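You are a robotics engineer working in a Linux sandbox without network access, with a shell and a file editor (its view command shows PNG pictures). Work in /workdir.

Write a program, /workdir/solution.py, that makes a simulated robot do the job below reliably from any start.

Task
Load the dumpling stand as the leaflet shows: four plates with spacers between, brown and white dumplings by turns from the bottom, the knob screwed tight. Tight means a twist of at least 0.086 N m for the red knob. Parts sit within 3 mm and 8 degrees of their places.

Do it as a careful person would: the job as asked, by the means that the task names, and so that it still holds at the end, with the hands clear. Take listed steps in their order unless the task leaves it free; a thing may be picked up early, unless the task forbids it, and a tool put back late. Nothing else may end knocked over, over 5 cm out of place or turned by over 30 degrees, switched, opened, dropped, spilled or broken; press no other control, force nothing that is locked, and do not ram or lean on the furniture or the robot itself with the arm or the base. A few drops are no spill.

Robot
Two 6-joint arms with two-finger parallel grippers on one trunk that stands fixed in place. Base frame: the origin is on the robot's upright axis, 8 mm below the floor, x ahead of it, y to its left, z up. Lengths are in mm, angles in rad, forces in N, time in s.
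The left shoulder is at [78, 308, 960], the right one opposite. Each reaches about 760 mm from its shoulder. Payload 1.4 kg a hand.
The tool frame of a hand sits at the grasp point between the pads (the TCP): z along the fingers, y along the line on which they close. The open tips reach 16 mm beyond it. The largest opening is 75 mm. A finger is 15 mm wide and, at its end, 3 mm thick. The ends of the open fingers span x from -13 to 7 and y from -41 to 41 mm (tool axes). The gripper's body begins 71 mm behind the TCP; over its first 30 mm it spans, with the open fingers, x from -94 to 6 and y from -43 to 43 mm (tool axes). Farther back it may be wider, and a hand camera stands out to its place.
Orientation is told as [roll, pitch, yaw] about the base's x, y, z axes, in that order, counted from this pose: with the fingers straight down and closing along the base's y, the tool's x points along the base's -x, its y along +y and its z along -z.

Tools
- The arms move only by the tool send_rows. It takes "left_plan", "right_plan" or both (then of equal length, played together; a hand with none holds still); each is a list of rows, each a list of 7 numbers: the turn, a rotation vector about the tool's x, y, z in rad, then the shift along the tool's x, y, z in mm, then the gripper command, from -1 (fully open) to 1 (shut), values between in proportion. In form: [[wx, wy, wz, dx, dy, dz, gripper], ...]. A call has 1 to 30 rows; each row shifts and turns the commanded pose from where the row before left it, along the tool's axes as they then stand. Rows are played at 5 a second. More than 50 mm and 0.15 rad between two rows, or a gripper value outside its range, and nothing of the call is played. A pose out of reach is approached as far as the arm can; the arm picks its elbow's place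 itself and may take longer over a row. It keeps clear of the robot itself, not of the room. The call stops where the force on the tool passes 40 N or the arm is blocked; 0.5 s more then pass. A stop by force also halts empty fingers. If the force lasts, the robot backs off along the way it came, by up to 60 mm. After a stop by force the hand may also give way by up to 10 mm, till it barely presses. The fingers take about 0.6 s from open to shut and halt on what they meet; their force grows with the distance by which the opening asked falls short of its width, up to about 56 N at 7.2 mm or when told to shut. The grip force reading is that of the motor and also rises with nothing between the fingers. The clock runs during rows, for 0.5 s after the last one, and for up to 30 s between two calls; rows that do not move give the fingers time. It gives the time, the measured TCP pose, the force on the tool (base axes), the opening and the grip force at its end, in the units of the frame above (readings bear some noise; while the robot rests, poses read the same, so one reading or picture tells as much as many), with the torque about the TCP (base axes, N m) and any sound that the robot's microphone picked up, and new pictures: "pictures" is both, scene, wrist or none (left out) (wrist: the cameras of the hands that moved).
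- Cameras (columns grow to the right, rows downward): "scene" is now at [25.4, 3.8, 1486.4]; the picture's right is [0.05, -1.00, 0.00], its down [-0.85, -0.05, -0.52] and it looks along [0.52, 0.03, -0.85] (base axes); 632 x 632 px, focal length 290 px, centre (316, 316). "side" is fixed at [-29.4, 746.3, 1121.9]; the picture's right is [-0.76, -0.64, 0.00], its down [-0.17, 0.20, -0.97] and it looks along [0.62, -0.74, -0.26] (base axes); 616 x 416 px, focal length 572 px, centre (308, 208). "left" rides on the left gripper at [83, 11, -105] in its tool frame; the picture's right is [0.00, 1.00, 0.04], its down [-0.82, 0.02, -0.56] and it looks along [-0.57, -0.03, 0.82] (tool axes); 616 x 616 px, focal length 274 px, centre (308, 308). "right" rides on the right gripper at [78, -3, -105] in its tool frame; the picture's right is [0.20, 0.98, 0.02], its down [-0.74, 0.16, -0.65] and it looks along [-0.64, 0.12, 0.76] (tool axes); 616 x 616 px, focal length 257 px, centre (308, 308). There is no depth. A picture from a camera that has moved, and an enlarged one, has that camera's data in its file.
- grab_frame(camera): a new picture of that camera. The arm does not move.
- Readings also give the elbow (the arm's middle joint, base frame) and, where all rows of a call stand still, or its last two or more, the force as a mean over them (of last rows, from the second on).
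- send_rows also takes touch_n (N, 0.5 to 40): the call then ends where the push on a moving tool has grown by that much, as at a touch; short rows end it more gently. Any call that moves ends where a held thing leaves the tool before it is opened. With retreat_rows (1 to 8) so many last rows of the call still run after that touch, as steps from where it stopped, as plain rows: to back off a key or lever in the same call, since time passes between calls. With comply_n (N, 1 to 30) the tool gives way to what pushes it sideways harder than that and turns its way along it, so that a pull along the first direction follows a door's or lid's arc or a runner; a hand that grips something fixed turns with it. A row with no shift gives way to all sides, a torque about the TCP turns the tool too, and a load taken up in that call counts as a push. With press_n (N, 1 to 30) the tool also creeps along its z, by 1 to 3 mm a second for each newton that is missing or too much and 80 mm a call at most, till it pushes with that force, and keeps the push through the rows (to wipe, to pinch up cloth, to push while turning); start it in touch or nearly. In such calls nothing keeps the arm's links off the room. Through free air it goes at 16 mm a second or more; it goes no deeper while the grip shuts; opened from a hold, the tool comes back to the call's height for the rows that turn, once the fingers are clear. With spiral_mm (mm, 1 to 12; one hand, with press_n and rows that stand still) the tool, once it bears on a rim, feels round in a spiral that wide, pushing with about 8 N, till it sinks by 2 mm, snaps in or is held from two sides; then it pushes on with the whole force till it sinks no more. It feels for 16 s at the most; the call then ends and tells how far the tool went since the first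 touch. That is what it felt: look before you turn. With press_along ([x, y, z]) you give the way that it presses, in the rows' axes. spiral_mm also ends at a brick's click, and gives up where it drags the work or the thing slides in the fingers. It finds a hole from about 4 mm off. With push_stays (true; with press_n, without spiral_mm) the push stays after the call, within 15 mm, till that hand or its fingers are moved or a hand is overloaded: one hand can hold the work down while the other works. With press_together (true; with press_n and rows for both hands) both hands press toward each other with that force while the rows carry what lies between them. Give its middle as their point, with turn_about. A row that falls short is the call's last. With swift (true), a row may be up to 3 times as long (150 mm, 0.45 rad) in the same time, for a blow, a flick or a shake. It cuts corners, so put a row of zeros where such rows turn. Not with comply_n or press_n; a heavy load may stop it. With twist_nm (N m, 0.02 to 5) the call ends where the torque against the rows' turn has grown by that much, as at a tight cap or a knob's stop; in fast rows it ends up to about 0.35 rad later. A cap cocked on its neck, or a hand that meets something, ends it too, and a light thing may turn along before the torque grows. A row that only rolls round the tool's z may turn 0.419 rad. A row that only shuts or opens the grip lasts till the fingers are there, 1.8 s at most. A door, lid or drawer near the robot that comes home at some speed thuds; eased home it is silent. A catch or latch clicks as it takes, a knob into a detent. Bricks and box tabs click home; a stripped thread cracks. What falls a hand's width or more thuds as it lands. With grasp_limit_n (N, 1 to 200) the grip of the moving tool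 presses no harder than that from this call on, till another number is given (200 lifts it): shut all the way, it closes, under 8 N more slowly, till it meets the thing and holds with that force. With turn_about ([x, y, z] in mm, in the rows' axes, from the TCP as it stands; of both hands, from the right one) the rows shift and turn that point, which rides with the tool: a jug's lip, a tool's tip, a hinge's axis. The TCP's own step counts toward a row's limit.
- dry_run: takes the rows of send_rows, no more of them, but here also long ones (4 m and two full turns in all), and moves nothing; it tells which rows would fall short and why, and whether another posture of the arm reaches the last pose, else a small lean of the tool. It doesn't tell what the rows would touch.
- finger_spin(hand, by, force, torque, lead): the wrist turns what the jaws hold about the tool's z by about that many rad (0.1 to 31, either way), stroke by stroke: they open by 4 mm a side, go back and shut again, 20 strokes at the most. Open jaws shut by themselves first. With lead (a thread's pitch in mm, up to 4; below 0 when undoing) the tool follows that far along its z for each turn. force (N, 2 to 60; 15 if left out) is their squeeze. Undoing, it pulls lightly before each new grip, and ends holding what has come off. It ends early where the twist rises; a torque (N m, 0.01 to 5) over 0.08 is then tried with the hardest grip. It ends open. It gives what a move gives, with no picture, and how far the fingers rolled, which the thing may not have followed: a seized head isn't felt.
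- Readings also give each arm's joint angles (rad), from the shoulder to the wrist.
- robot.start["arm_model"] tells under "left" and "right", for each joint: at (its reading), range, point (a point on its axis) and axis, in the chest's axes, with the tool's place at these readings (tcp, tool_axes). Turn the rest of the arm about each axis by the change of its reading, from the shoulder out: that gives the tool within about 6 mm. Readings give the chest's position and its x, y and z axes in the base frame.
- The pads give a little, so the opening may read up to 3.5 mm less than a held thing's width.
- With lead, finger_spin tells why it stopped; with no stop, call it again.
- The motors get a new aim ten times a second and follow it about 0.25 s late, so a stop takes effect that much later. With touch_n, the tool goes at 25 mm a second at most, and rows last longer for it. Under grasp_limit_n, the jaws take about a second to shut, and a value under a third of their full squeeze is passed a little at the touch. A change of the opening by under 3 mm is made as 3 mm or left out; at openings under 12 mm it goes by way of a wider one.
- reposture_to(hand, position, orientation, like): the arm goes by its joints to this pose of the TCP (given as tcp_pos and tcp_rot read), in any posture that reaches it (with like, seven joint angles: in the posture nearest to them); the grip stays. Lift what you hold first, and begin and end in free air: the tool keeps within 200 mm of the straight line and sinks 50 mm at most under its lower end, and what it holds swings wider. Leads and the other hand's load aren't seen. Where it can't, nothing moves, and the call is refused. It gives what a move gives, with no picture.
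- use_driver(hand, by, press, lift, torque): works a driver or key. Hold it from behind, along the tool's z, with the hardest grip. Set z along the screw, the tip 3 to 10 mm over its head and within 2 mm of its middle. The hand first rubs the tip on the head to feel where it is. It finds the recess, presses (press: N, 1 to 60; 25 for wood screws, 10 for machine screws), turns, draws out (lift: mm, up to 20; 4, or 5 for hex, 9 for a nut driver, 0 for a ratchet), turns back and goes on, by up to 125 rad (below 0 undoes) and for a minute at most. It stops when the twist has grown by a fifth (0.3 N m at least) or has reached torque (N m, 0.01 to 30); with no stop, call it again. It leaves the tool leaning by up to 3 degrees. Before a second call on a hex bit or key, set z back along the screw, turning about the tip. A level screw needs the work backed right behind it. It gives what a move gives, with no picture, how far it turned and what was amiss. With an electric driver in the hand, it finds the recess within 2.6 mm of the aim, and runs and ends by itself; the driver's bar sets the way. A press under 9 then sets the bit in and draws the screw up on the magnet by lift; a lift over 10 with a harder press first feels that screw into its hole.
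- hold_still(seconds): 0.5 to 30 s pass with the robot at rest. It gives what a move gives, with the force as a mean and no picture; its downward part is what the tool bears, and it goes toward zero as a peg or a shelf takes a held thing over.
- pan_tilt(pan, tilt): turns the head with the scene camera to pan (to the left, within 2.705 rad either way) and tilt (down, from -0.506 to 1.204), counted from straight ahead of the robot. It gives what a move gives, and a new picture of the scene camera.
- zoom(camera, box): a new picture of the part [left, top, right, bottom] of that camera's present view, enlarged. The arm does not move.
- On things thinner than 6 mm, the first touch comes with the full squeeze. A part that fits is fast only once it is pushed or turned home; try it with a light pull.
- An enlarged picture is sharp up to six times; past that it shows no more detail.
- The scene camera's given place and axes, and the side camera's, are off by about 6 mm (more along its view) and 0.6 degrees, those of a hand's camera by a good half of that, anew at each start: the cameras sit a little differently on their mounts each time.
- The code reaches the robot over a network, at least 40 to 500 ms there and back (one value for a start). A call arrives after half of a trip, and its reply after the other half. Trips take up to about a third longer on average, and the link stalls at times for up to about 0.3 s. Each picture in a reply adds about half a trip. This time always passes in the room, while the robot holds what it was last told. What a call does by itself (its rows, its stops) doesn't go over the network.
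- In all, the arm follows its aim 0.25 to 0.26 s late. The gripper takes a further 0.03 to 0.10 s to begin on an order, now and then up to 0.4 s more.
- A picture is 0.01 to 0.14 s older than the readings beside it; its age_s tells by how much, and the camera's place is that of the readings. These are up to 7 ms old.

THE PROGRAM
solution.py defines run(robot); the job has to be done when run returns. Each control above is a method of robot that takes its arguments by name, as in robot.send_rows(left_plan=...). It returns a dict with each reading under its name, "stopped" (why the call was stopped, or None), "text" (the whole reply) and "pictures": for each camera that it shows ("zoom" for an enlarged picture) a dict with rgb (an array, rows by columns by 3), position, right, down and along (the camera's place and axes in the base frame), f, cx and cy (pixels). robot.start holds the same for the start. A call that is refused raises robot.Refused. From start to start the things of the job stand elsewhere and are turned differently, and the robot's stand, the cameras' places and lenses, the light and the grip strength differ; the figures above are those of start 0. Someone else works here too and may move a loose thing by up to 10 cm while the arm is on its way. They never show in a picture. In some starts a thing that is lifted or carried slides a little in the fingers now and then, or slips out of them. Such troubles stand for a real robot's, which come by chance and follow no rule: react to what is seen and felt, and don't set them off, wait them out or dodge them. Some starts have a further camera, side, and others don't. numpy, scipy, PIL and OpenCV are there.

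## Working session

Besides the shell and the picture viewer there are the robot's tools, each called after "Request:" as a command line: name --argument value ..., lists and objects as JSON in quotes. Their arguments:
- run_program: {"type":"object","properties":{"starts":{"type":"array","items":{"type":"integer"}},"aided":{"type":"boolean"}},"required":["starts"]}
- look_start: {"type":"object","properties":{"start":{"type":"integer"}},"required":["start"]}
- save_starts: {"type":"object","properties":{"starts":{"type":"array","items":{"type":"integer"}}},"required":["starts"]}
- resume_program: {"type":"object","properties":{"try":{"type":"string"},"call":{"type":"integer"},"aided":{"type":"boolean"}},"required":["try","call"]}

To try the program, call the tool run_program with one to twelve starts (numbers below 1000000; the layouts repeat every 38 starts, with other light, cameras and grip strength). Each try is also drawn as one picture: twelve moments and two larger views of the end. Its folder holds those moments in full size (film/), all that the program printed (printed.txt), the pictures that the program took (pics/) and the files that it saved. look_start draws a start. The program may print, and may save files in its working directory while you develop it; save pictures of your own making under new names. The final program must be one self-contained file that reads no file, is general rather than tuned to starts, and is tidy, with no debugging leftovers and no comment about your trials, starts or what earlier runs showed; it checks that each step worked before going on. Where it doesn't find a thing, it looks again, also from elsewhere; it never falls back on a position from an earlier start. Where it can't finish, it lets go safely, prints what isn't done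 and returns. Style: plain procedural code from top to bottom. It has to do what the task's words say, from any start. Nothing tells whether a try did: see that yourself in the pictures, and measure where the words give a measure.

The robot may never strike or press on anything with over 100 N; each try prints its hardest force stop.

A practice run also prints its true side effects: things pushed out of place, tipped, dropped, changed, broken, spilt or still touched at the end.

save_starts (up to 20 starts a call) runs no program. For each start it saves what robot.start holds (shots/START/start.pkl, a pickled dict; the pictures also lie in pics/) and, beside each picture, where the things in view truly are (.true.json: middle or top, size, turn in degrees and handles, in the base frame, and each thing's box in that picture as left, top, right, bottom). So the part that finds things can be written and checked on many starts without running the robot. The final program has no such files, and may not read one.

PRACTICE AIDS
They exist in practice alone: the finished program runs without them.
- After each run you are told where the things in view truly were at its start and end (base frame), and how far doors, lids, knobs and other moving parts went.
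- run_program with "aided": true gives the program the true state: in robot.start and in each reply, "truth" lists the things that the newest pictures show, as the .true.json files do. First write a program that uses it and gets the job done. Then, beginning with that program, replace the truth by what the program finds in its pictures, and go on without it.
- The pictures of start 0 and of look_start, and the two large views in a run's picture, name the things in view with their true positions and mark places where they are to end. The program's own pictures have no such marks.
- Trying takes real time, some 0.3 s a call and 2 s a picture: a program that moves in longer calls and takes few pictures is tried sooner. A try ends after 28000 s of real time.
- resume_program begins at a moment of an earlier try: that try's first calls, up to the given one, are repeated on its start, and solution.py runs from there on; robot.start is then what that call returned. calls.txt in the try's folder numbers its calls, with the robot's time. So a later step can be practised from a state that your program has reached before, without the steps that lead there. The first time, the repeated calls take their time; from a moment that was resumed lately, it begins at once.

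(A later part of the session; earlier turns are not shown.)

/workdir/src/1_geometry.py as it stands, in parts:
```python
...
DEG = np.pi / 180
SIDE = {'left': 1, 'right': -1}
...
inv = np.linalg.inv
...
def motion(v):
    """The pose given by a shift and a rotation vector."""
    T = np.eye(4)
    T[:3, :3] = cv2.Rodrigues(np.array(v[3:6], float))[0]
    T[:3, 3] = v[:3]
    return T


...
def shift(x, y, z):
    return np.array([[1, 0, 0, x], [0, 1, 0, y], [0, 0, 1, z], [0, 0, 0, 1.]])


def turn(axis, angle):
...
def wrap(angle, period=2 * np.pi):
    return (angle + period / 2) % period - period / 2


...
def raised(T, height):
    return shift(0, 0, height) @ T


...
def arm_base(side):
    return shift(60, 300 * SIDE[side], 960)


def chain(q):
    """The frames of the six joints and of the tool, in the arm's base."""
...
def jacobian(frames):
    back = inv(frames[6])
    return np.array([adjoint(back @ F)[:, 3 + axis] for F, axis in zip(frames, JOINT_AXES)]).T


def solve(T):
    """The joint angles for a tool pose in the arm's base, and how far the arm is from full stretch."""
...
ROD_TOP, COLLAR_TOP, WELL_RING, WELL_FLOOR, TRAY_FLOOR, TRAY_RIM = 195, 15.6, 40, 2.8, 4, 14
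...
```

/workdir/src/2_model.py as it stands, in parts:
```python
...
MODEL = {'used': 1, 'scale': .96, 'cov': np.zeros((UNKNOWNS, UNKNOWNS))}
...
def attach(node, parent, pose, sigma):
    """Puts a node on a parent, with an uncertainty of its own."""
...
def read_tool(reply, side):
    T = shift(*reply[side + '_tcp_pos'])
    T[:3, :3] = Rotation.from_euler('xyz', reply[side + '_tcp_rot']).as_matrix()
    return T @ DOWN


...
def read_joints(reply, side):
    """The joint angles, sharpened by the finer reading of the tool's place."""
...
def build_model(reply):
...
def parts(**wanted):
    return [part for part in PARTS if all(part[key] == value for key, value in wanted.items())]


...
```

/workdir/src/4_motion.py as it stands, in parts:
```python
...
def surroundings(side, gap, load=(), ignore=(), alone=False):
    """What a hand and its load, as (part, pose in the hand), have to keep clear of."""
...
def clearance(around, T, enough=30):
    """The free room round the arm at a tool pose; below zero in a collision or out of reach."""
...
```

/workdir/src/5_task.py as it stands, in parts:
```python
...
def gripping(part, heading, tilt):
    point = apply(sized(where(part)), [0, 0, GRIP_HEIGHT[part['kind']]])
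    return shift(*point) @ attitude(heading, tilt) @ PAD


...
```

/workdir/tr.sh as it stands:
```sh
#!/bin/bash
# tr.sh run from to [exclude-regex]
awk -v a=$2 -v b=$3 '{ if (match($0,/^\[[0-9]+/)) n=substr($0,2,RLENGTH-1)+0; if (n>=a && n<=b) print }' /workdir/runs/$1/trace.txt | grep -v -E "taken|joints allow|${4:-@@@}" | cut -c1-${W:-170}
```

```bash
cd /workdir && grep -E "DOWN|KNOB|TWIST|TRUTH stand|TEXT|Error" runs/010_start16/trace.txt | cut -c1-200 | head -120
```

```text
[48 103s] DOWN 192 [  1.47  -0.04 192.51] [0.3, 0.0, 1.4]
[49 104s] TRUTH stand foot (455.0, 83.0, 847.0, 1, -93.0)
[49 104s] DOWN 189 [  2.34   1.25 191.9 ] [-0.3, 0.0, 1.5]
[50 106s] TRUTH stand foot (456.0, 84.0, 847.0, 1, -93.0)
[50 106s] DOWN 186 [  3.47   3.92 191.77] [-0.3, -0.4, 0.9]
[51 108s] TRUTH stand foot (455.0, 82.0, 847.0, 0, -93.0)
[51 108s] DOWN 183 [  1.07   0.93 186.72] [-0.9, -0.2, 2.7]
[52 109s] DOWN 180 [  2.49   2.37 187.07] [0.0, -0.2, 4.3]
[53 111s] TRUTH stand foot (456.0, 83.0, 847.0, 1, -93.0)
[53 111s] DOWN 177 [  3.81   3.55 187.24] [-0.5, 0.0, 4.3]
[57 112s] KNOB 0 [  3.12   3.54 188.94] 1.27 True
[62 126s] TWIST [-0.04, 0.15, 0.03] [1.7, 2.0, -0.1] 0.09
[63 129s] TWIST [0.04, 0.01, 0.0] [0.1, -2.8, -0.6] -54.83
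[65 130s] KNOB 1 [  1.51   0.64 188.73] 1.15 True
[68 138s] TWIST [-0.08, 0.11, -0.01] [0.9, 0.1, 1.9] 0.11
[69 141s] TWIST [-0.07, 0.08, 0.02] [-0.5, -1.2, 0.7] -54.55
[71 142s] KNOB 2 [  1.34   0.24 188.17] 0.94 True
[73 147s] TRUTH stand foot (455.0, 83.0, 847.0, 0, -93.0)
[74 150s] TRUTH stand foot (455.0, 85.0, 847.0, 0, -95.0)
[74 150s] TWIST [-0.17, -0.02, 0.03] [0.9, 0.6, 2.4] 0.61
[75 152s] TRUTH stand foot (455.0, 84.0, 847.0, 0, -95.0)
[75 152s] TWIST [-0.1, 0.08, 0.04] [-0.4, -3.0, -0.4] -53.96
[77 154s] KNOB 3 [  1.27   0.03 187.74] 0.58 True
[80 162s] TRUTH stand foot (455.0, 85.0, 847.0, 0, -97.0)
[80 162s] TWIST [-0.1, 0.02, 0.03] [1.0, 0.5, 1.5] 0.86
[81 165s] TWIST [-0.11, 0.08, 0.04] [-0.6, -3.3, 0.5] -54.43
[83 166s] KNOB 4 [  1.18  -0.09 187.41] 0.48 True
[85 171s] TRUTH stand foot (456.0, 86.0, 847.0, 0, -96.0)
[86 174s] TRUTH stand foot (456.0, 88.0, 847.0, 0, -99.0)
[86 174s] TWIST [-0.15, 0.01, 0.05] [0.6, 1.4, 1.5] 0.51
[87 176s] TWIST [-0.11, -0.05, 0.05] [-1.7, -2.9, -0.4] -54.33
[89 177s] KNOB 5 [  1.1   -0.09 187.04] 0.41 True
[92 185s] TRUTH stand foot (456.0, 89.0, 847.0, 0, -101.0)
[92 185s] TWIST [-0.02, 0.12, 0.05] [0.8, -0.1, 1.4] 0.16
[93 188s] TWIST [0.02, -0.09, -0.01] [-2.5, -3.1, 0.1] -54.76
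[95 189s] KNOB 6 [  0.99  -0.03 186.35] 0.18 True
[97 194s] TRUTH stand foot (456.0, 89.0, 847.0, 0, -100.0)
[98 197s] TWIST [-0.08, 0.13, 0.04] [0.3, -0.5, 1.1] 0.40
[99 200s] TWIST [-0.02, -0.17, 0.06] [-2.2, -3.3, -0.2] -54.69
[101 201s] KNOB 7 [  0.88  -0.02 186.11] 0.27 True
[104 209s] TWIST [-0.1, 0.13, 0.0] [1.2, 1.2, 2.2] -0.02
[105 211s] TRUTH stand foot (457.0, 89.0, 847.0, 0, -101.0)
[105 211s] TWIST [-0.02, -0.09, 0.01] [-1.7, -3.9, 0.1] -54.64
[107 212s] KNOB 8 [  0.72  -0.02 185.93] 0.21 True
[109 218s] TRUTH stand foot (457.0, 90.0, 847.0, 0, -101.0)
[110 220s] TRUTH stand foot (457.0, 90.0, 847.0, 1, -101.0)
[110 220s] TWIST [-0.07, -0.01, 0.02] [-0.2, -0.4, 1.8] 0.25
[111 223s] TWIST [0.0, -0.14, -0.03] [-2.5, -3.0, 0.1] -54.63
[113 224s] KNOB 9 [  0.64  -0.04 185.3 ] 0.20 True
[116 232s] TRUTH stand foot (457.0, 92.0, 847.0, 0, -104.0)
[116 232s] TWIST [-0.15, -0.11, 0.0] [-0.1, -0.1, 1.5] 0.67
[117 235s] TRUTH stand foot (457.0, 94.0, 847.0, 0, -107.0)
[117 235s] TWIST [-0.1, 0.04, 0.02] [-1.8, -2.5, 0.2] -54.34
[119 236s] KNOB 10 [  0.56  -0.07 184.98] 0.28 True
[122 242s] TRUTH stand foot (457.0, 95.0, 847.0, 0, -107.0)
[123 244s] TRUTH stand foot (458.0, 95.0, 847.0, 1, -107.0)
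[123 244s] TWIST [-0.04, 0.05, 0.06] [0.9, -0.4, 1.5] 0.28
[124 247s] TRUTH stand foot (458.0, 95.0, 847.0, 0, -107.0)
[124 247s] TWIST [0.01, -0.07, 0.04] [-2.9, -4.3, -0.6] -54.72
[126 248s] KNOB 11 [  0.45   0.06 184.6 ] 0.22 True
[129 256s] TWIST [-0.07, 0.1, 0.07] [0.0, 0.3, 1.8] 0.23
[130 259s] TWIST [-0.01, -0.1, -0.02] [-3.0, -3.2, 0.5] -54.37
[132 260s] KNOB 12 [  0.21   0.06 184.1 ] 0.33 True
[136 269s] TWIST [-0.09, 0.15, 0.04] [0.6, -0.2, 1.8] 0.47
[137 272s] TWIST [-0.04, -0.16, 0.08] [-2.9, -4.2, 1.0] -54.59
[139 273s] KNOB 13 [  0.06   0.08 183.75] 0.38 True
[141 278s] TRUTH stand foot (458.0, 96.0, 847.0, 1, -107.0)
[142 281s] TRUTH stand foot (459.0, 96.0, 847.0, 1, -107.0)
[142 281s] TWIST [-0.01, 0.02, 0.03] [0.3, 0.2, 1.4] 0.53
[143 284s] TRUTH stand foot (458.0, 97.0, 847.0, 0, -110.0)
[143 284s] TWIST [-0.12, -0.11, 0.0] [-3.2, -3.5, 1.0] -54.53
[145 285s] KNOB 14 [ -0.06   0.07 183.11] 0.54 True
[147 290s] TRUTH stand foot (459.0, 97.0, 847.0, 0, -110.0)
[148 292s] TRUTH stand foot (459.0, 98.0, 847.0, 1, -110.0)
[148 292s] TWIST [-0.07, 0.05, 0.03] [1.6, 1.0, 1.3] 0.59
[149 295s] TRUTH stand foot (459.0, 98.0, 847.0, 0, -110.0)
[149 295s] TWIST [-0.08, -0.19, 0.01] [-2.0, -4.7, 0.1] -54.69
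[151 296s] KNOB 15 [ -0.25   0.03 183.12] 0.35 True
[153 301s] TRUTH stand foot (458.0, 98.0, 847.0, 0, -110.0)
[154 304s] TWIST [0.05, 0.14, 0.04] [1.7, 0.7, 2.2] 0.45
[155 307s] TWIST [-0.03, -0.14, 0.0] [-2.1, -3.2, 0.0] -54.54
[157 308s] KNOB 16 [ -0.37  -0.01 183.66] 0.37 True
[160 316s] TRUTH stand foot (459.0, 100.0, 847.0, 0, -112.0)
[160 316s] TWIST [-0.07, 0.01, 0.05] [-0.3, -0.8, 3.0] 0.84
[161 319s] TWIST [-0.02, -0.08, 0.05] [-1.5, -4.1, -0.8] -54.81
[163 320s] KNOB 17 [ -0.47   0.12 182.28] 0.20 True
[165 325s] TRUTH stand foot (460.0, 100.0, 847.0, 1, -112.0)
[166 327s] TWIST [-0.12, 0.02, 0.04] [1.1, 0.2, 0.3] 0.34
[167 330s] TRUTH stand foot (461.0, 103.0, 847.0, 0, -118.0)
[167 330s] TWIST [-0.17, 0.05, 0.01] [1.2, -1.0, 0.8] -54.31
[168 331s] TRUTH stand foot (461.0, 104.0, 847.0, 0, -118.0)
[169 331s] KNOB 18 [ -0.38   0.07 181.92] 0.18 True
[172 339s] TRUTH stand foot (462.0, 104.0, 847.0, 1, -118.0)
[172 339s] TWIST [0.02, -0.04, 0.07] [0.4, -0.2, 1.5] 0.42
[173 342s] TWIST [0.03, -0.1, 0.01] [-2.1, -4.6, -0.3] -54.78
[175 343s] KNOB 19 [ -0.31   0.1  181.58] 0.44 True
[178 351s] TWIST [-0.06, 0.08, 0.02] [0.7, -0.1, 2.1] -0.05
[179 354s] TWIST [0.07, -0.13, 0.06] [-3.0, -4.3, 0.4] -54.88
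[181 355s] KNOB 20 [ -0.23   0.07 181.26] 0.15 True
[184 363s] TWIST [-0.13, -0.07, 0.03] [0.3, -0.6, 1.2] 0.17
[185 366s] TWIST [-0.06, -0.08, -0.03] [-1.9, -3.4, 0.1] -54.76
[187 367s] KNOB 21 [ -0.03   0.09 180.69] 0.41 True
[190 374s] TWIST [-0.05, -0.01, 0.02] [-0.7, -1.4, 0.3] 0.15
[191 377s] TWIST [-0.09, -0.02, 0.07] [0.1, -2.8, -0.2] -54.42
[193 378s] KNOB 22 [  0.03   0.03 180.62] 0.16 True
[195 383s] TRUTH stand foot (461.0, 105.0, 847.0, 0, -118.0)
[196 386s] TRUTH stand foot (462.0, 105.0, 847.0, 1, -118.0)
[196 386s] TWIST [-0.09, 0.04, 0.01] [0.4, -1.0, 1.0] 0.12
[197 389s] TRUTH stand foot (462.0, 106.0, 847.0, 0, -123.0)
[197 389s] TWIST [-0.08, -0.03, 0.07] [-1.4, -4.5, -0.2] -54.22
[199 390s] KNOB 23 [ -0.03   0.07 180.38] 0.11 True
[203 399s] TRUTH stand foot (460.0, 114.0, 847.0, 0, -176.0)
[203 399s] TWIST [-0.08, -0.02, 0.05] [1.9, 1.4, 0.8] 1.30
[204 402s] TRUTH stand foot (467.0, 104.0, 847.0, 0, 127.0)
[204 402s] TWIST [-0.03, -0.04, 0.07] [-1.2, -4.8, 0.0] -55.08
```

```bash
cd /workdir && cat mont.py; R=runs/010_start11; python3 mont.py pics/m.png 5 300 $R/o0032.jpg $R/o0049.jpg $R/o0067.jpg $R/o0085.jpg $R/o0105.jpg $R/o0043.jpg $R/o0060.jpg $R/o0078.jpg $R/o0097.jpg $R/o0116.jpg; cat $R/printed.txt; tail -5 $R/calls.txt
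```

```text
import sys
from PIL import Image, ImageDraw
out=sys.argv[1]; cols=int(sys.argv[2]); sz=int(sys.argv[3]); fs=sys.argv[4:]
ims=[Image.open(f).convert('RGB') for f in fs]
rows=(len(ims)+cols-1)//cols
h=max(int(sz*i.height/i.width) for i in ims)
M=Image.new('RGB',(cols*sz,rows*h))
for k,i in enumerate(ims):
    j=i.resize((sz,int(sz*i.height/i.width)),Image.LANCZOS)
    d=ImageDraw.Draw(j); d.text((3,3),'/'.join(fs[k].split('/')[-3:]),fill=(255,255,0))
    M.paste(j,((k%cols)*sz,(k//cols)*h))
M.save(out)
RuntimeError: the right arm was stopped: stopped in row 1 (right hand): the held thing left the tool; the commanded pose is now the measured one
124 266.0 s hold_still
125 267.2 s hold_still
126 268.4 s hold_still
127 269.7 s hold_still
128 270.2 s send_rows
```

View /workdir/pics/m.png

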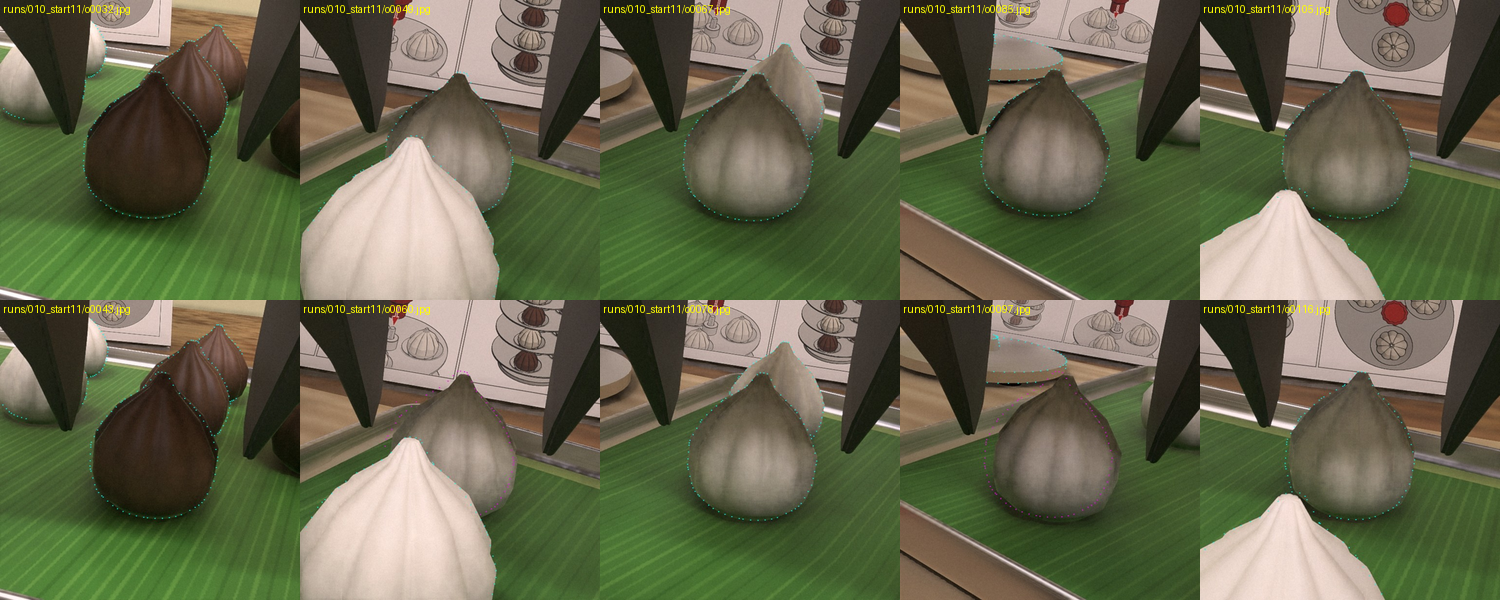

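```bash
cd /workdir && cat dev.py fake.py
```

```text
import numpy as np, pickle, cv2, time, sys
np.set_printoptions(precision=2,suppress=True,linewidth=200)
import glob
for f in sorted(glob.glob('/workdir/src/[1-8]_*.py')): exec(compile(open(f).read(),f,'exec'))
TR=[]
def trace(*a): TR.append(a)
def overlay(pic):
    im=pic['rgb'].copy()
    for t in TR:
        if t[0]=='fit' and t[1] is pic:
            ok=t[4]>=.55 and t[5]<=30
            for u in t[3]: cv2.circle(im,tuple(int(v) for v in np.clip((u-.5)*16,-1e5,1e5)),10,(0,255,255) if ok else (255,0,255),-1,cv2.LINE_AA,4)
    return im
def grid(ims,cols,sz,fn='pics/m.png'):
    ims=[cv2.resize(i,(sz,sz),interpolation=cv2.INTER_AREA) for i in ims]
    while len(ims)%cols: ims.append(ims[0]*0)
    cv2.imwrite(fn,np.vstack([np.hstack(ims[i:i+cols]) for i in range(0,len(ims),cols)])[...,::-1])
NAMES={'stand foot':('stand','steel'),'steamer plate':('plate','steel'),'brown dumpling':('dumpling','brown'),'white dumpling':('dumpling','white'),'black spacer':('spacer','black')}
def compare(truth):
    E=[]
    for t in truth:
        k,c=NAMES[t['name']]
        d=[apply(sized(where(p)),[0,0,HEIGHT[k]/2])-t['centre'] for p in parts(kind=k,colour=c) if p['state']!='missing']
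        E.append(min(d,key=norm) if d else np.full(3,999))
    return np.array(E)
def aligned(truth):
    E=compare(truth); P=np.array([t['centre'] for t in truth]); P=P-P.mean(0); E=E-E.mean(0)
    w=np.cross([0,0,1],P); E=E-w*(E*w).sum()/(w*w).sum(); k=(E*P).sum()/(P*P).sum()
    return E-k*P,k
# kinematic stand-in for the robot, to shake out programming errors without a run
import sys,os,pickle,glob,time
st=sys.argv[1]
for f in sorted(glob.glob('/workdir/src/[1-9]_*.py')): exec(compile(open(f).read(),f,'exec'))
L=pickle.load(open(f'/workdir/runs/008_start{st}/log.pkl','rb'))
os.makedirs(f'/tmp/fake{st}',exist_ok=True); os.chdir(f'/tmp/fake{st}')
Z=[r for t,c,r in L if t=='zoom']; Z=[Z[1],Z[2],Z[0]]
class Fake:
    Refused=KeyError; start=L[0][2]; aim={h:read_tool(L[0][2],h) for h in SIDE}; gap={h:75 for h in SIDE}; t=0
    def read(s):
        r={'stopped':None,'text':'','time_s':s.t}
        for h in SIDE:
            T=s.aim[h]; q=solve(inv(arm_base(h))@T)[0]; k=SIDE[h]
            r.update({h+'_tcp_pos':T[:3,3],h+'_tcp_rot':Rotation.from_matrix((T@DOWN)[:3,:3]).as_euler('xyz'),h+'_joint angles':[-k*q[0],q[1],0,q[2],q[3],k*q[4]+np.pi/2,-k*q[5]],h+'_finger_gap':s.gap[h],h+'_moment':[0,0,0],h+'_ft_force':[0,0,0]})
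        return r
    def pan_tilt(s,**k): return dict(s.read(),pictures=[r for t,c,r in L if t=='scene'][0]['pictures'])
    def zoom(s,**k): return Z.pop(0)
    def grab_frame(s,camera): return s.start
    def send_rows(s,**k):
        for h in SIDE:
            for row in k.get(h+'_plan',[]):
                assert norm(row[:3])<=.15 and norm(row[3:6])<=50 and abs(row[6])<=1
                s.aim[h]=s.aim[h]@motion(row[3:6]+row[:3]); s.t+=.2
                near=[GRIP_WIDTH[p['kind']]*MODEL['scale'] for p in known_parts() if p['kind'] in GRIP_WIDTH and (p['on'] is ARMS[h] or norm(apply(sized(where(p)),[0,0,GRIP_HEIGHT[p['kind']]])-(where(ARMS[h])@inv(PAD))[:3,3])<12)]
                s.gap[h]=max([37.5*(1-row[6])]+near)
        s.t+=.8
        return s.read()
FRICTION=FRICTION*1e-3
_look=look
def look(robot,name,point=None,width=0):
    if Z: return _look(robot,name,point,width)
    DEV['pics']=DEV.get('pics',0)+1
    for p in PARTS: p['seen']=True
t0=time.time(); run(Fake()); print(st,'calls',DEV['n'],'pics',DEV.get('pics'),'sim',round(DEV['t']),'cpu',round(time.time()-t0))
```

View /workdir/start0/pics/000_scene.png

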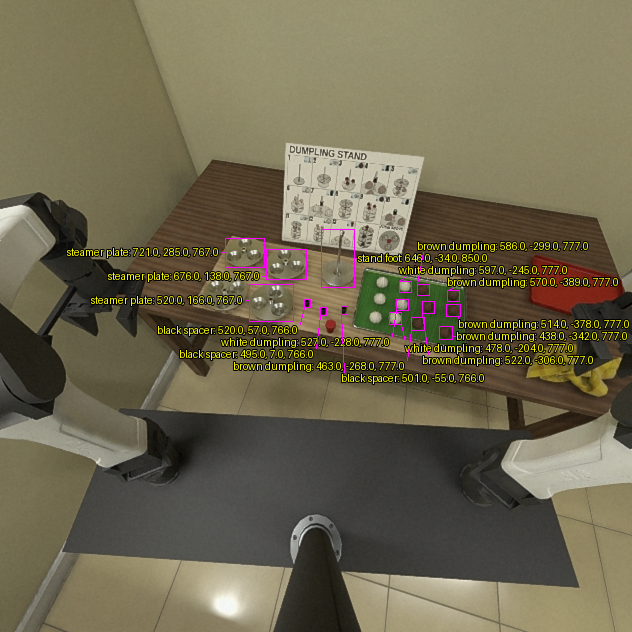

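```bash
cd /workdir && export OMP_NUM_THREADS=1 OPENBLAS_NUM_THREADS=1 && cat > t6.py <<'E'
from dev import *
L=pickle.load(open('runs/008_start11/log.pkl','rb'))
build_model(L[0][2]); MODEL['scale']=.94
st=MODEL['stand']; pl=parts(kind='plate')[0]; ds=parts(kind='dumpling')
for r in (430,480,540,580,620):
    attach(st,MODEL['board'],shift(60+r*np.cos(.55),-300+r*np.sin(.55),0),np.zeros(6)); st['state']='loose'
    for ang in (0,30,60,90,120,150,180):
        attach(pl,st,shift(0,0,COLLAR_TOP*.94)@turn(2,.55+np.pi+ang*DEG),np.zeros(6)); pl['state']='placed'
        d=ds[0]; attach(d,pl,shift(40*.94,0,2.8*.94),np.zeros(6))
        for k in (1,2):
            attach(ds[k],pl,turn(2,k*120*DEG)@shift(40*.94,0,2.8*.94),np.zeros(6)); ds[k]['state']='placed' if abs(wrap((ang+k*120)*DEG))>=ang*DEG-1e-6 else 'missing'
        around=surroundings('right',38,alone=True,ignore=[pl])
        o=[]
        for tilt in (0,10,20,30,40,50):
            b=max((min(clearance(around,T,10) for T in (gripping(d,.55+sw*DEG,tilt*DEG),raised(gripping(d,.55+sw*DEG,tilt*DEG),30)))-abs(sw)/100,sw) for sw in range(-100,101,10))
            o.append('%d:%5.1f/%4d'%(tilt,b[0],b[1]))
        print(r,ang,'  '.join(o))
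E
python3 t6.py; python3 - <<'E'
import json,glob,numpy as np
for s in range(20):
    f=glob.glob(f'/workdir/shots/{s}/pics/*scene.true.json')
    if not f: continue
    T=json.load(open(f[0])); T=T if isinstance(T,list) else T.get('things',T)
    g=lambda n:np.array([t['centre'] for t in T if n in t['name']])
    st=g('stand')[0]; r=lambda P,y:np.hypot(P[...,0]-60,P[...,1]-y).round()
    print(s,st[:2],'rL',r(st,300),'rR',r(st,-300),'plates',r(g('plate'),300),'dumpl',r(g('dumpling'),-300).min(),r(g('dumpling'),-300).max(),g('dumpling')[:,0].min(),'spacer',r(g('spacer'),300).min())
E
```

```text
430 0 0:  1.6/ 100  10:-10.5/-100  20: -7.4/ -10  30: -6.7/   0  40: 10.0/   0  50: 10.0/   0
430 30 0:  9.1/ -90  10: -0.4/-100  20: -7.5/  20  30: -6.9/  30  40:  9.8/  20  50: 10.0/   0
430 60 0:  9.4/ -60  10:  6.8/ -80  20: -4.8/-100  30: -7.2/  60  40:  9.5/  50  50:  9.9/  10
430 90 0:  9.7/ -30  10:  7.2/ -50  20: -4.5/ -70  30: -7.5/  90  40:  9.2/  80  50:  9.6/  40
430 120 0: 10.0/   0  10:  7.4/ -20  20: -4.1/ -40  30: -8.8/ 100  40:  5.2/  90  50:  9.3/  70
430 150 0:  9.8/  20  10:  7.4/  10  20: -4.1/ -50  30:-10.6/  10  40: -6.3/  90  50:  7.0/  90
430 180 0:  9.5/  50  10:  7.1/ -40  20: -3.8/  20  30:-10.8/  40  40:-10.8/  40  50: -6.2/ -90
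480 0 0:  1.6/ 100  10:-10.5/-100  20: -7.4/ -10  30: -6.7/   0  40: 10.0/   0  50: 10.0/   0
480 30 0:  9.1/ -90  10: -0.5/-100  20: -7.5/  20  30: -6.9/  30  40:  9.8/  20  50: 10.0/   0
480 60 0:  9.4/ -60  10:  6.8/ -80  20: -4.8/-100  30: -7.2/  60  40:  9.5/  50  50:  9.9/  10
480 90 0:  7.9/ -50  10:  7.2/ -50  20: -4.5/ -70  30: -7.5/  90  40:  9.2/  80  50:  9.6/  40
480 120 0:  7.5/-100  10:  7.4/ -20  20: -4.1/ -40  30:-10.0/  90  40:  1.4/  80  50:  9.3/  70
480 150 0:  9.1/ -90  10:  7.4/  10  20: -4.1/ -50  30:-10.6/  10  40:-10.6/  10  50:  3.6/  80
480 180 0: -4.9/ -90  10:  7.1/ -40  20: -3.8/  20  30:-10.8/  40  40:-10.8/  40  50: -9.1/  10
540 0 0:  1.6/ 100  10:-10.5/-100  20: -7.4/ -10  30: -6.7/   0  40: 10.0/   0  50: 10.0/   0
540 30 0:  9.1/ -90  10: -0.6/-100  20: -7.5/  20  30: -6.9/  30  40:  9.8/  20  50: 10.0/   0
540 60 0: -3.8/-100  10: -3.8/-100  20: -7.2/ -90  30: -7.2/  60  40:  9.5/  50  50:  9.9/  10
540 90 0:-99.0/   0  10:-99.0/   0  20: -6.9/ -60  30: -8.5/  70  40:  8.1/  70  50:  9.6/  40
540 120 0:-99.0/   0  10:-99.0/   0  20: -7.6/ -10  30:-10.8/ -20  40: -5.9/  60  50:  7.6/  60
540 150 0:-99.0/   0  10:-99.0/   0  20:-99.0/   0  30:-10.6/  10  40:-10.6/  10  50: -6.0/  60
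540 180 0:-99.0/   0  10:-99.0/   0  20:-99.0/   0  30:-10.8/  40  40:-10.8/  40  50: -9.1/  10
580 0 0:-99.0/   0  10:-99.0/   0  20: -7.4/ -10  30: -6.7/   0  40: 10.0/   0  50: 10.0/   0
580 30 0:-99.0/   0  10:-99.0/   0  20: -7.5/  20  30: -6.9/  30  40:  9.8/  20  50: 10.0/   0
580 60 0:-99.0/   0  10:-99.0/   0  20:-99.0/   0  30: -7.4/  50  40:  9.5/  50  50:  9.9/  10
580 90 0:-99.0/   0  10:-99.0/   0  20:-99.0/   0  30:-10.7/   0  40:  1.8/  50  50:  9.6/  40
580 120 0:-99.0/   0  10:-99.0/   0  20:-99.0/   0  30:-10.8/ -20  40:-10.6/  40  50:  3.7/  50
580 150 0:-99.0/   0  10:-99.0/   0  20:-99.0/   0  30:-99.0/   0  40:-10.6/  10  50: -9.2/  10
580 180 0:-99.0/   0  10:-99.0/   0  20:-99.0/   0  30:-99.0/   0  40:-10.8/  40  50: -9.1/  10
620 0 0:-99.0/   0  10:-99.0/   0  20:-99.0/   0  30: -6.7/   0  40: 10.0/   0  50: 10.0/   0
620 30 0:-99.0/   0  10:-99.0/   0  20:-99.0/   0  30: -6.9/  30  40:  9.8/  20  50: 10.0/   0
620 60 0:-99.0/   0  10:-99.0/   0  20:-99.0/   0  30:-11.6/   0  40:  8.3/  40  50:  9.9/  10
620 90 0:-99.0/   0  10:-99.0/   0  20:-99.0/   0  30:-99.0/   0  40: -5.7/  30  50:  9.6/  40
620 120 0:-99.0/   0  10:-99.0/   0  20:-99.0/   0  30:-99.0/   0  40:-10.8/ -20  50: -0.6/  40
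620 150 0:-99.0/   0  10:-99.0/   0  20:-99.0/   0  30:-99.0/   0  40:-99.0/   0  50: -9.2/  10
620 180 0:-99.0/   0  10:-99.0/   0  20:-99.0/   0  30:-99.0/   0  40:-99.0/   0  50: -9.1/  10
0 [646. -34.] rL 675.0 rR 644.0 plates [637. 661. 479.] dumpl 380.0 540.0 438.0 spacer 520.0
1 [526. 123.] rL 498.0 rR 629.0 plates [484. 509. 333.] dumpl 380.0 536.0 439.0 spacer 386.0
2 [441. -99.] rL 552.0 rR 431.0 plates [512. 466. 378.] dumpl 298.0 449.0 346.0 spacer 449.0
3 [574.  96.] rL 553.0 rR 649.0 plates [563. 565. 400.] dumpl 419.0 568.0 451.0 spacer 431.0
4 [517. -38.] rL 568.0 rR 527.0 plates [565. 569. 396.] dumpl 309.0 440.0 364.0 spacer 445.0
5 [534. 130.] rL 504.0 rR 640.0 plates [504. 502. 340.] dumpl 422.0 580.0 464.0 spacer 375.0
6 [ 427. -101.] rL 544.0 rR 417.0 plates [484. 439. 355.] dumpl 274.0 428.0 330.0 spacer 441.0
7 [591. -19.] rL 619.0 rR 601.0 plates [550. 531. 385.] dumpl 362.0 490.0 411.0 spacer 431.0
8 [533. 107.] rL 511.0 rR 624.0 plates [521. 517. 376.] dumpl 443.0 597.0 492.0 spacer 425.0
9 [538. -32.] rL 582.0 rR 548.0 plates [569. 539. 413.] dumpl 339.0 500.0 398.0 spacer 473.0
10 [463. 113.] rL 444.0 rR 577.0 plates [448. 489. 296.] dumpl 325.0 489.0 367.0 spacer 328.0
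11 [539. -97.] rL 622.0 rR 520.0 plates [527. 490. 391.] dumpl 304.0 453.0 356.0 spacer 453.0
12 [546.  43.] rL 550.0 rR 595.0 plates [517. 541. 365.] dumpl 338.0 491.0 395.0 spacer 397.0
13 [ 565. -111.] rL 651.0 rR 539.0 plates [610. 607. 463.] dumpl 359.0 510.0 419.0 spacer 538.0
14 [ 467. -103.] rL 573.0 rR 452.0 plates [485. 437. 351.] dumpl 298.0 476.0 358.0 spacer 442.0
15 [594. -73.] rL 651.0 rR 580.0 plates [591. 534. 447.] dumpl 447.0 589.0 505.0 spacer 524.0
16 [454.  82.] rL 450.0 rR 549.0 plates [433. 441. 270.] dumpl 329.0 484.0 369.0 spacer 310.0
17 [445. -35.] rL 510.0 rR 467.0 plates [496. 509. 348.] dumpl 219.0 393.0 272.0 spacer 374.0
18 [604. -78.] rL 662.0 rR 588.0 plates [607. 588. 451.] dumpl 364.0 513.0 423.0 spacer 502.0
19 [512.  56.] rL 514.0 rR 575.0 plates [434. 413. 300.] dumpl 390.0 550.0 422.0 spacer 375.0
```

```bash
cd /workdir && export OMP_NUM_THREADS=1 OPENBLAS_NUM_THREADS=1 && cat > t7.py <<'E'
from dev import *
for run in sys.argv[1:]:
  L=pickle.load(open(f'runs/{run}/log.pkl','rb'))
  for side in SIDE:
    aim=read_tool(L[0][2],side); X=[];Y=[]
    for name,kw,r in L[1:]:
        if name=='send_rows' and side+'_plan' in kw:
            for row in kw[side+'_plan']: aim=aim@motion(row[3:6]+row[:3])
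            if r['stopped']: aim=read_tool(r,side); continue
            q=read_joints(r,side); qa=solve(inv(arm_base(side))@aim)[0]; F=chain(q); R=F[6][:3,:3]
            w=np.r_[R.T@r[side+'_ft_force']/1000,R.T@r[side+'_moment']]
            X.append(qa-q); Y.append(-jacobian(F).T@w)
    X=np.array(X);Y=np.array(Y)
    print(run,side,len(X))
    for j in range(6):
        p=np.polyfit(X[:,j],Y[:,j],1); print('  ',j,p.round(3),'res %.3f'%np.std(Y[:,j]-np.polyval(p,X[:,j])),'sd %.3f'%Y[:,j].std())
E
python3 t7.py 010_start16 009_start11; ./tr.sh 009_start11 88 112
```

```text
010_start16 left 9
   0 [20.39  0.05] res 0.200 sd 0.221
   1 [ 8.25 -0.2 ] res 0.151 sd 0.160
   2 [53.42  0.2 ] res 0.170 sd 0.221
   3 [18.63 -0.32] res 0.115 sd 0.172
   4 [0.1  0.02] res 0.100 sd 0.100
   5 [3.56 0.01] res 0.036 sd 0.044
010_start16 right 149
   0 [57.78  0.09] res 0.595 sd 0.636
   1 [-17.08   0.27] res 0.559 sd 0.589
   2 [30.27  0.1 ] res 0.603 sd 0.738
   3 [-20.69  -0.19] res 0.476 sd 0.536
   4 [-6.03  0.04] res 0.200 sd 0.205
   5 [9.46 0.04] res 0.107 sd 0.133
009_start11 left 33
   0 [25.97  0.1 ] res 0.226 sd 0.253
   1 [13.75 -0.18] res 0.319 sd 0.345
   2 [25.33 -0.16] res 0.322 sd 0.432
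   3 [-9.49 -0.26] res 0.247 sd 0.275
   4 [-2.5   0.02] res 0.088 sd 0.089
   5 [1.1  0.01] res 0.040 sd 0.040
009_start11 right 101
   0 [24.53 -0.05] res 0.235 sd 0.255
   1 [35.66  0.08] res 0.478 sd 0.671
   2 [46.78  0.01] res 0.365 sd 0.546
   3 [ 5.59 -0.01] res 0.223 sd 0.259
   4 [0. 0.] res 0.111 sd 0.111
   5 [ 3.39 -0.01] res 0.037 sd 0.041
[88 172s] look left look_from_both<set_in s=0.946 4 
[89 172s] look right look_from_both<set_in s=0.946 6 pl0:0.17/0 pl2:0.55/0
[89 172s] NOTE placed [ 1.04 -1.06  3.54] 0.91
[90 176s]   drive right 12 [-1  1 -1  1  1 -1] [-3.8  6.1  1.7 -1.3  6.4 -4.2] F [-1.1, 0.6, -0.1] gap 0.00
[91 176s] look left look_from_both<turn_plate s=0.946 7 
[92 176s] look right look_from_both<turn_plate s=0.947 7 pl0:0.27/3
[93 179s]   drive right 7 [-1  1  1 -1  1 -1] [ 0.8  1.  -3.3  8.1  2.3 -1. ] F [-0.3, -0.3, 1.2] gap 0.00
[94 180s]   drive right 1 [ 1  0  0  1 -1  1] [ 3.1  0.  -0.   3.   1.2 -3.6] F [0.3, 0.0, -0.3] gap 0.00
[95 181s]   drive right 1 [ 1  0  0  0 -1  1] [  0.7  -0.    0.  -15.9  -5.8   6.2] F [-0.8, 0.5, 0.2] gap 0.00
[96 182s]   drive right 1 [-1  0  0  0  1 -1] [-4.  -0.   0.  -0.  -2.4  2.9] F [-1.5, 0.4, -0.1] gap 0.00
[96 182s]  settle turn_plate<load_tier right 3 [ 2.25 -1.22 -0.06]
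[96 182s] NOTE turn left -120.54
[97 185s] TRUTH brown dumpling (510.0, -74.0, 780.0, 1, 115.0)
[97 185s] TRUTH steamer plate (539.0, -97.0, 772.0, 1, 110.0)
[97 185s]   drive right 9 [ 1 -1  1 -1 -1  1] [-0.3 -5.5  3.3  5.1  6.4 -0.6] F [1.4, -0.2, -0.4] gap 0.00
[98 188s] TRUTH brown dumpling (526.0, -62.0, 780.0, 0, 83.0)
[98 188s] TRUTH steamer plate (538.0, -97.0, 771.0, 0, 79.0)
[98 188s]   drive right 9 [ 1  1 -1  1 -1  1] [ 3.2  1.6  4.  -5.5 -3.6  2.8] F [-2.4, -0.7, 0.0] gap 0.00
[99 191s] TRUTH brown dumpling (543.0, -60.0, 780.0, 0, 55.0)
[99 191s] TRUTH steamer plate (538.0, -96.0, 771.0, 0, 51.0)
[99 191s]   drive right 9 [ 1  1 -1  1 -1  1] [-1.9  4.6 -5.  12.6  1.7 -0.9] F [-1.3, -1.4, 1.3] gap 0.00
[100 193s]   drive right 8 [ 1  1 -1  1 -1  1] [ 0.6  4.3  1.2  2.9 -0.6 -3.2] F [-1.6, -1.5, 0.5] gap 0.00
[101 193s] look left turn_plate<load_tier s=0.946 3 pl3:0.26/3 br9:0.20/5
[101 193s] NOTE turn left -5.50
[102 195s] TRUTH brown dumpling (544.0, -60.0, 780.0, 1, 54.0)
[102 195s] TRUTH steamer plate (538.0, -97.0, 772.0, 1, 51.0)
[102 195s]   drive right 3 [ 1  1 -1  1 -1  1] [-0.8 -0.   4.   3.   0.2  1.7] F [-1.1, -1.4, 0.7] gap 0.00
[103 195s] look left turn_plate<load_tier s=0.946 2 pl3:0.29/5 br9:0.24/8
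[103 195s] NOTE turn left 0.03
[104 198s] TRUTH brown dumpling (544.0, -60.0, 780.0, 0, 55.0)
[104 198s] TRUTH steamer plate (539.0, -97.0, 771.0, 0, 51.0)
[104 198s]   drive right 7 [-1 -1 -1  1  1  1] [ 1.2 -4.9 -6.1 -2.6 -6.1 -2.3] F [-0.2, -0.4, -0.2] gap 0.00
[104 198s] PLAN 29.95 br10 [ 383. -340.  761.] right [-7. 44. -4.]
[105 204s]   drive right 18 [-1 -1  1  1  1 -1] [-1.5 -0.1  3.1 -6.8  5.1 -0.8] F [0.9, 1.2, -1.2] gap 46.20
[106 204s] look right pick<load_tier s=0.946 14 pl3:0.50/2 br9:0.53/18(-20.4 -1.6 1.5|1.4 32.3)
[107 206s]   drive right 5 [-1  1  1 -1  1 -1] [ 3.7 -9.   0.8 -0.9 -3.4  1. ] F [-0.3, 0.6, 0.8] gap 46.20
[107 206s]  settle pick<load_tier right 0 [1.33 0.49 0.77]
[108 208s]   drive right 4 [ 1  1  1 -1 -1  1] [-2.6  0.6  1.1 -9.1  6.4 -3.6] F [0.8, 0.0, 1.3] gap 46.20
[109 208s] look right pick<load_tier s=0.946 13 pl3:0.52/3 br9:0.53/13(-15.8 -1.4 1.6|1.6 24.8)
[110 209s]   drive right 1 [ 0  1  0 -1 -1  1] [ 8.4 -0.3  0.  -1.5 -5.9  3.2] F [0.2, 0.5, 1.4] gap 46.20
[110 209s]  settle pick<load_tier right 1 [ 0.07 -0.56  0.19]
[111 211s] NOTE gap 29.70 34.07
[112 214s] TRUTH brown dumpling (385.0, -335.0, 816.0, 0, 64.0)
[112 214s]   drive right 9 [ 0 -1 -1  1  0  0] [-7.7  1.3  6.8 -4.6  0.  -0. ] F [0.7, -0.5, -0.2] gap 25.70
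```

```bash
cd /workdir && ./tr.sh 009_start19 27 56 "@@@"; ./tr.sh 009_start11 27 56 drive
```

```text
[27 74s] look right calibrate s=0.916 11 
[27 74s] PLAN 28.85 pl2 [452. 394. 755.] left [-27.  55. -19.]
[28 80s]   drive left 21 [-1  1  1 -1 -1 -1] [ 3.3  2.3  0.1 -8.3 -2.1 -1.9] F [0.3, 0.9, 0.2] gap 28.30
[29 80s] look left pick<load_tier s=0.916 9 
[30 83s]   drive left 5 [ 1  1  1 -1 -1  1] [  0.3  -3.3   2.4 -10.4   0.6  -5.8] F [-0.7, -0.2, 1.4] gap 28.30
[30 83s]  settle pick<load_tier left 0 [ 1.26 -0.28 -0.33]
[31 85s]   drive left 5 [-1  1  1 -1  1 -1] [-0.6  0.  -5.6  6.   1.3  4.9] F [-1.0, 0.6, 1.2] gap 28.30
[32 85s] look left pick<load_tier s=0.917 9 
[33 86s]   drive left 1 [-1  0  0 -1  1 -1] [-2.  -0.   0.   0.8  5.3  0.2] F [-1.3, -0.6, -0.3] gap 28.30
[34 88s]   drive left 1 [0 0 0 1 0 1] [-0.  -0.   0.  -1.   0.  -1.9] F [-0.5, -0.4, 0.1] gap 28.30
[34 88s]  settle pick<load_tier left 2 [ 0.58 -0.1  -0.17]
[35 89s] TRUTH steamer plate (462.0, 401.0, 750.0, 0, -136.0)
[35 89s] NOTE gap 16.30 16.48
[36 92s] TRUTH steamer plate (463.0, 401.0, 799.0, 0, -136.0)
[36 92s]   drive left 9 [-1 -1 -1  1  1 -1] [ 1.6 -5.1  5.8 -4.7 -2.9  3.7] F [0.7, 0.0, -1.2] gap 16.30
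[37 92s] look left pick<load_tier s=0.917 8 pl2*:0.64/4(1.1 0.8 0.3|0.7 -4.8)
[38 98s] TRUTH steamer plate (514.0, 57.0, 951.0, 1, -124.0)
[38 98s]   drive left 24 [-1  1 -1  1  1 -1] [-3.9 -0.4 -3.1 -4.   8.8 -1.9] F [-1.1, 0.4, -0.1] gap 16.30
[39 98s] look right look_from_both<thread s=0.917 5 pl2*:0.43/10(-2.1 1.5 -0.1|0.1 -1.9)
[40 98s] look left look_from_both<thread s=0.917 7 pl2*:0.60/1(0.0 -0.2 0.0|0.0 -0.8)
[41 100s] TRUTH steamer plate (513.0, 56.0, 938.0, 1, -125.0)
[41 100s]   drive left 1 [ 0  1  1 -1 -1  1] [-0.   5.6 -3.4 -6.6 -1.3  0.9] F [-1.0, -0.3, -0.1] gap 16.30
[42 101s] TRUTH steamer plate (514.0, 54.0, 937.0, 1, -125.0)
[42 101s]   drive left 1 [ 0  1  0 -1  0 -1] [-0.   0.7  0.  -5.   0.   4.1] F [-0.1, 0.6, -1.5] gap 16.30
[43 102s] TRUTH steamer plate (516.0, 54.0, 939.0, 1, -125.0)
[43 102s]   drive left 1 [ 0  0  0 -1  0  1] [-0.   0.   0.   5.8  0.  -1.6] F [0.6, 0.7, -1.0] gap 16.30
[44 104s] TRUTH steamer plate (516.0, 53.0, 939.0, 1, -125.0)
[44 104s]   drive left 1 [ 0  0  0  1  0 -1] [ 0.  0. -0.  6.  0.  1.] F [-0.2, -1.6, 0.2] gap 16.30
[45 105s] TRUTH steamer plate (515.0, 55.0, 937.0, 1, -125.0)
[45 105s]   drive left 1 [0 0 0 1 0 1] [-0.  -0.  -0.  -2.4 -0.  -3.1] F [-1.6, 0.9, -1.1] gap 16.30
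[45 105s]  settle thread<load_tier left 5 [ 0.28 -0.61  0.11]
[46 105s] TRUTH steamer plate (514.0, 55.0, 937.0, 0, -125.0)
[46 105s] look right look_from_both<thread s=0.917 3 pl2*:0.40/11(-1.8 1.6 -0.6|0.1 -0.8)
[47 105s] look left look_from_both<thread s=0.917 8 pl2*:0.59/0(-0.0 0.0 0.0|0.0 -0.3)
[48 107s] TRUTH steamer plate (515.0, 54.0, 933.0, 0, -125.0)
[48 107s]   drive left 1 [ 0  1  0 -1  0 -1] [ 0.  -2.3  0.   3.7 -0.  -3.2] F [-0.8, 0.9, 1.3] gap 16.30
[49 108s] TRUTH steamer plate (514.0, 55.0, 932.0, 1, -125.0)
[49 108s]   drive left 1 [ 0  0  0  1  0 -1] [-0.   0.  -0.  -5.8  0.   1.7] F [0.8, -0.3, -0.7] gap 16.30
[50 109s] TRUTH steamer plate (516.0, 53.0, 934.0, 1, -125.0)
[50 109s]   drive left 1 [ 0  0  0 -1  0  1] [ 0.  -0.   0.   8.2 -0.   1.8] F [0.0, -0.3, 0.5] gap 16.30
[51 110s] TRUTH steamer plate (515.0, 54.0, 933.0, 1, -125.0)
[51 110s]   drive left 1 [0 0 0 1 0 1] [ 0.   0.  -0.   0.5 -0.   1.1] F [-0.1, 0.7, -0.8] gap 16.30
[51 110s]  settle thread<load_tier left 4 [-0.08  0.13  0.45]
[52 112s] TRUTH steamer plate (518.0, 53.0, 932.0, 1, -124.0)
[52 112s]   drive left 3 [-1  1  1 -1  1 -1] [ 0.1  5.3  3.1  8.7 -0.5 -2. ] F [-0.4, -0.2, 0.6] gap 16.30
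[53 112s] peek
[54 115s] TRUTH stand foot (512.0, 55.0, 830.0, 0, -69.0)
[54 115s] TRUTH steamer plate (523.0, 50.0, 926.0, 3, -124.0)
[54 115s]   drive left 7 [ 0  1  1 -1 -1 -1] [-0.  10.   2.1 40.2 -0.8  1. ] F [1.5, -0.8, 1.0] gap 16.30
[55 115s] peek
[56 119s] TRUTH stand foot (515.0, 53.0, 831.0, 2, -69.0)
[56 119s] TRUTH steamer plate (530.0, 47.0, 925.0, 4, -124.0)
[56 119s]   drive left 13 [ 0  1  1 -1 -1  1] [-0.  30.1 20.2 58.2 -8.3 -4.6] F [-2.4, 1.2, 5.3] gap 16.30
[27 74s] look right calibrate s=0.944 10 pl0:0.23/2
[27 74s] PLAN 24.39 pl3 [396.  93. 756.] left [-52.  55. -40.]
[30 84s] look left pick<load_tier s=0.945 19 pl0:0.29/1
[31 86s]  settle pick<load_tier left 0 [ 1.04 -0.39 -2.09]
[33 88s] look left pick<load_tier s=0.945 15 pl0:0.49/4 wh11:0.51/0
[34 90s]  settle pick<load_tier left 1 [-0.02 -0.77 -0.  ]
[35 91s] TRUTH steamer plate (395.0, 99.0, 754.0, 0, 106.0)
[35 91s] NOTE gap 17.20 16.99
[36 94s] TRUTH steamer plate (392.0, 101.0, 800.0, 1, 106.0)
[37 94s] look left pick<load_tier s=0.945 12 pl3*:0.85/1(-0.5 0.6 0.2|0.1 2.7) pl0:0.32/1 br7:0.50/1
[38 100s] TRUTH steamer plate (536.0, -96.0, 957.0, 1, 112.0)
[39 100s] look right look_from_both<thread s=0.945 4 pl3*:0.70/1(-0.5 -0.4 0.6|0.1 -0.3) pl0:0.10/1 pl2:0.51/1
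[40 100s] look left look_from_both<thread s=0.945 10 pl3*:0.86/0(0.0 0.1 0.0|0.0 0.0)
[41 102s] TRUTH steamer plate (537.0, -96.0, 944.0, 0, 113.0)
[42 103s] TRUTH steamer plate (538.0, -96.0, 945.0, 0, 113.0)
[43 104s] TRUTH steamer plate (538.0, -97.0, 946.0, 1, 113.0)
[43 104s]  settle thread<load_tier left 3 [ 0.38 -0.05  0.  ]
[44 104s] look right look_from_both<thread s=0.946 3 pl3*:0.73/1(-0.3 -0.3 -0.1|0.1 -0.1) pl0:0.12/1
[45 104s] look left look_from_both<thread s=0.946 9 pl3*:0.87/0(-0.0 0.1 -0.0|0.0 0.0)
[46 106s] TRUTH steamer plate (539.0, -97.0, 942.0, 1, 113.0)
[46 106s]  settle thread<load_tier left 1 [ 0.07  0.01 -0.09]
[47 108s] TRUTH stand foot (539.0, -98.0, 836.0, 1, -98.0)
[47 108s] TRUTH steamer plate (540.0, -99.0, 939.0, 1, 112.0)
[48 108s] peek
[49 110s] TRUTH steamer plate (539.0, -96.0, 918.0, 0, 112.0)
[50 110s] peek
[51 113s] TRUTH steamer plate (539.0, -97.0, 895.0, 0, 112.0)
[52 113s] peek
[53 116s] TRUTH steamer plate (538.0, -97.0, 870.0, 0, 112.0)
[54 116s] peek
[55 119s] TRUTH steamer plate (539.0, -96.0, 846.0, 0, 113.0)
[56 119s] peek
```

```bash
cd /workdir && python3 - <<'E'
from PIL import Image, ImageDraw
import glob
M=Image.new('RGB',(4*480,5*250))
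for s in range(20):
    f=glob.glob(f'shots/{s}/pics/*scene.png')[0]
    i=Image.open(f).convert('RGB').crop((60,170,600,451)).resize((480,250),Image.LANCZOS); ImageDraw.Draw(i).text((3,3),str(s),fill=(255,255,0))
    M.paste(i,((s%4)*480,(s//4)*250))
M.save('pics/m.png')
E
```

```text
(no output)
```

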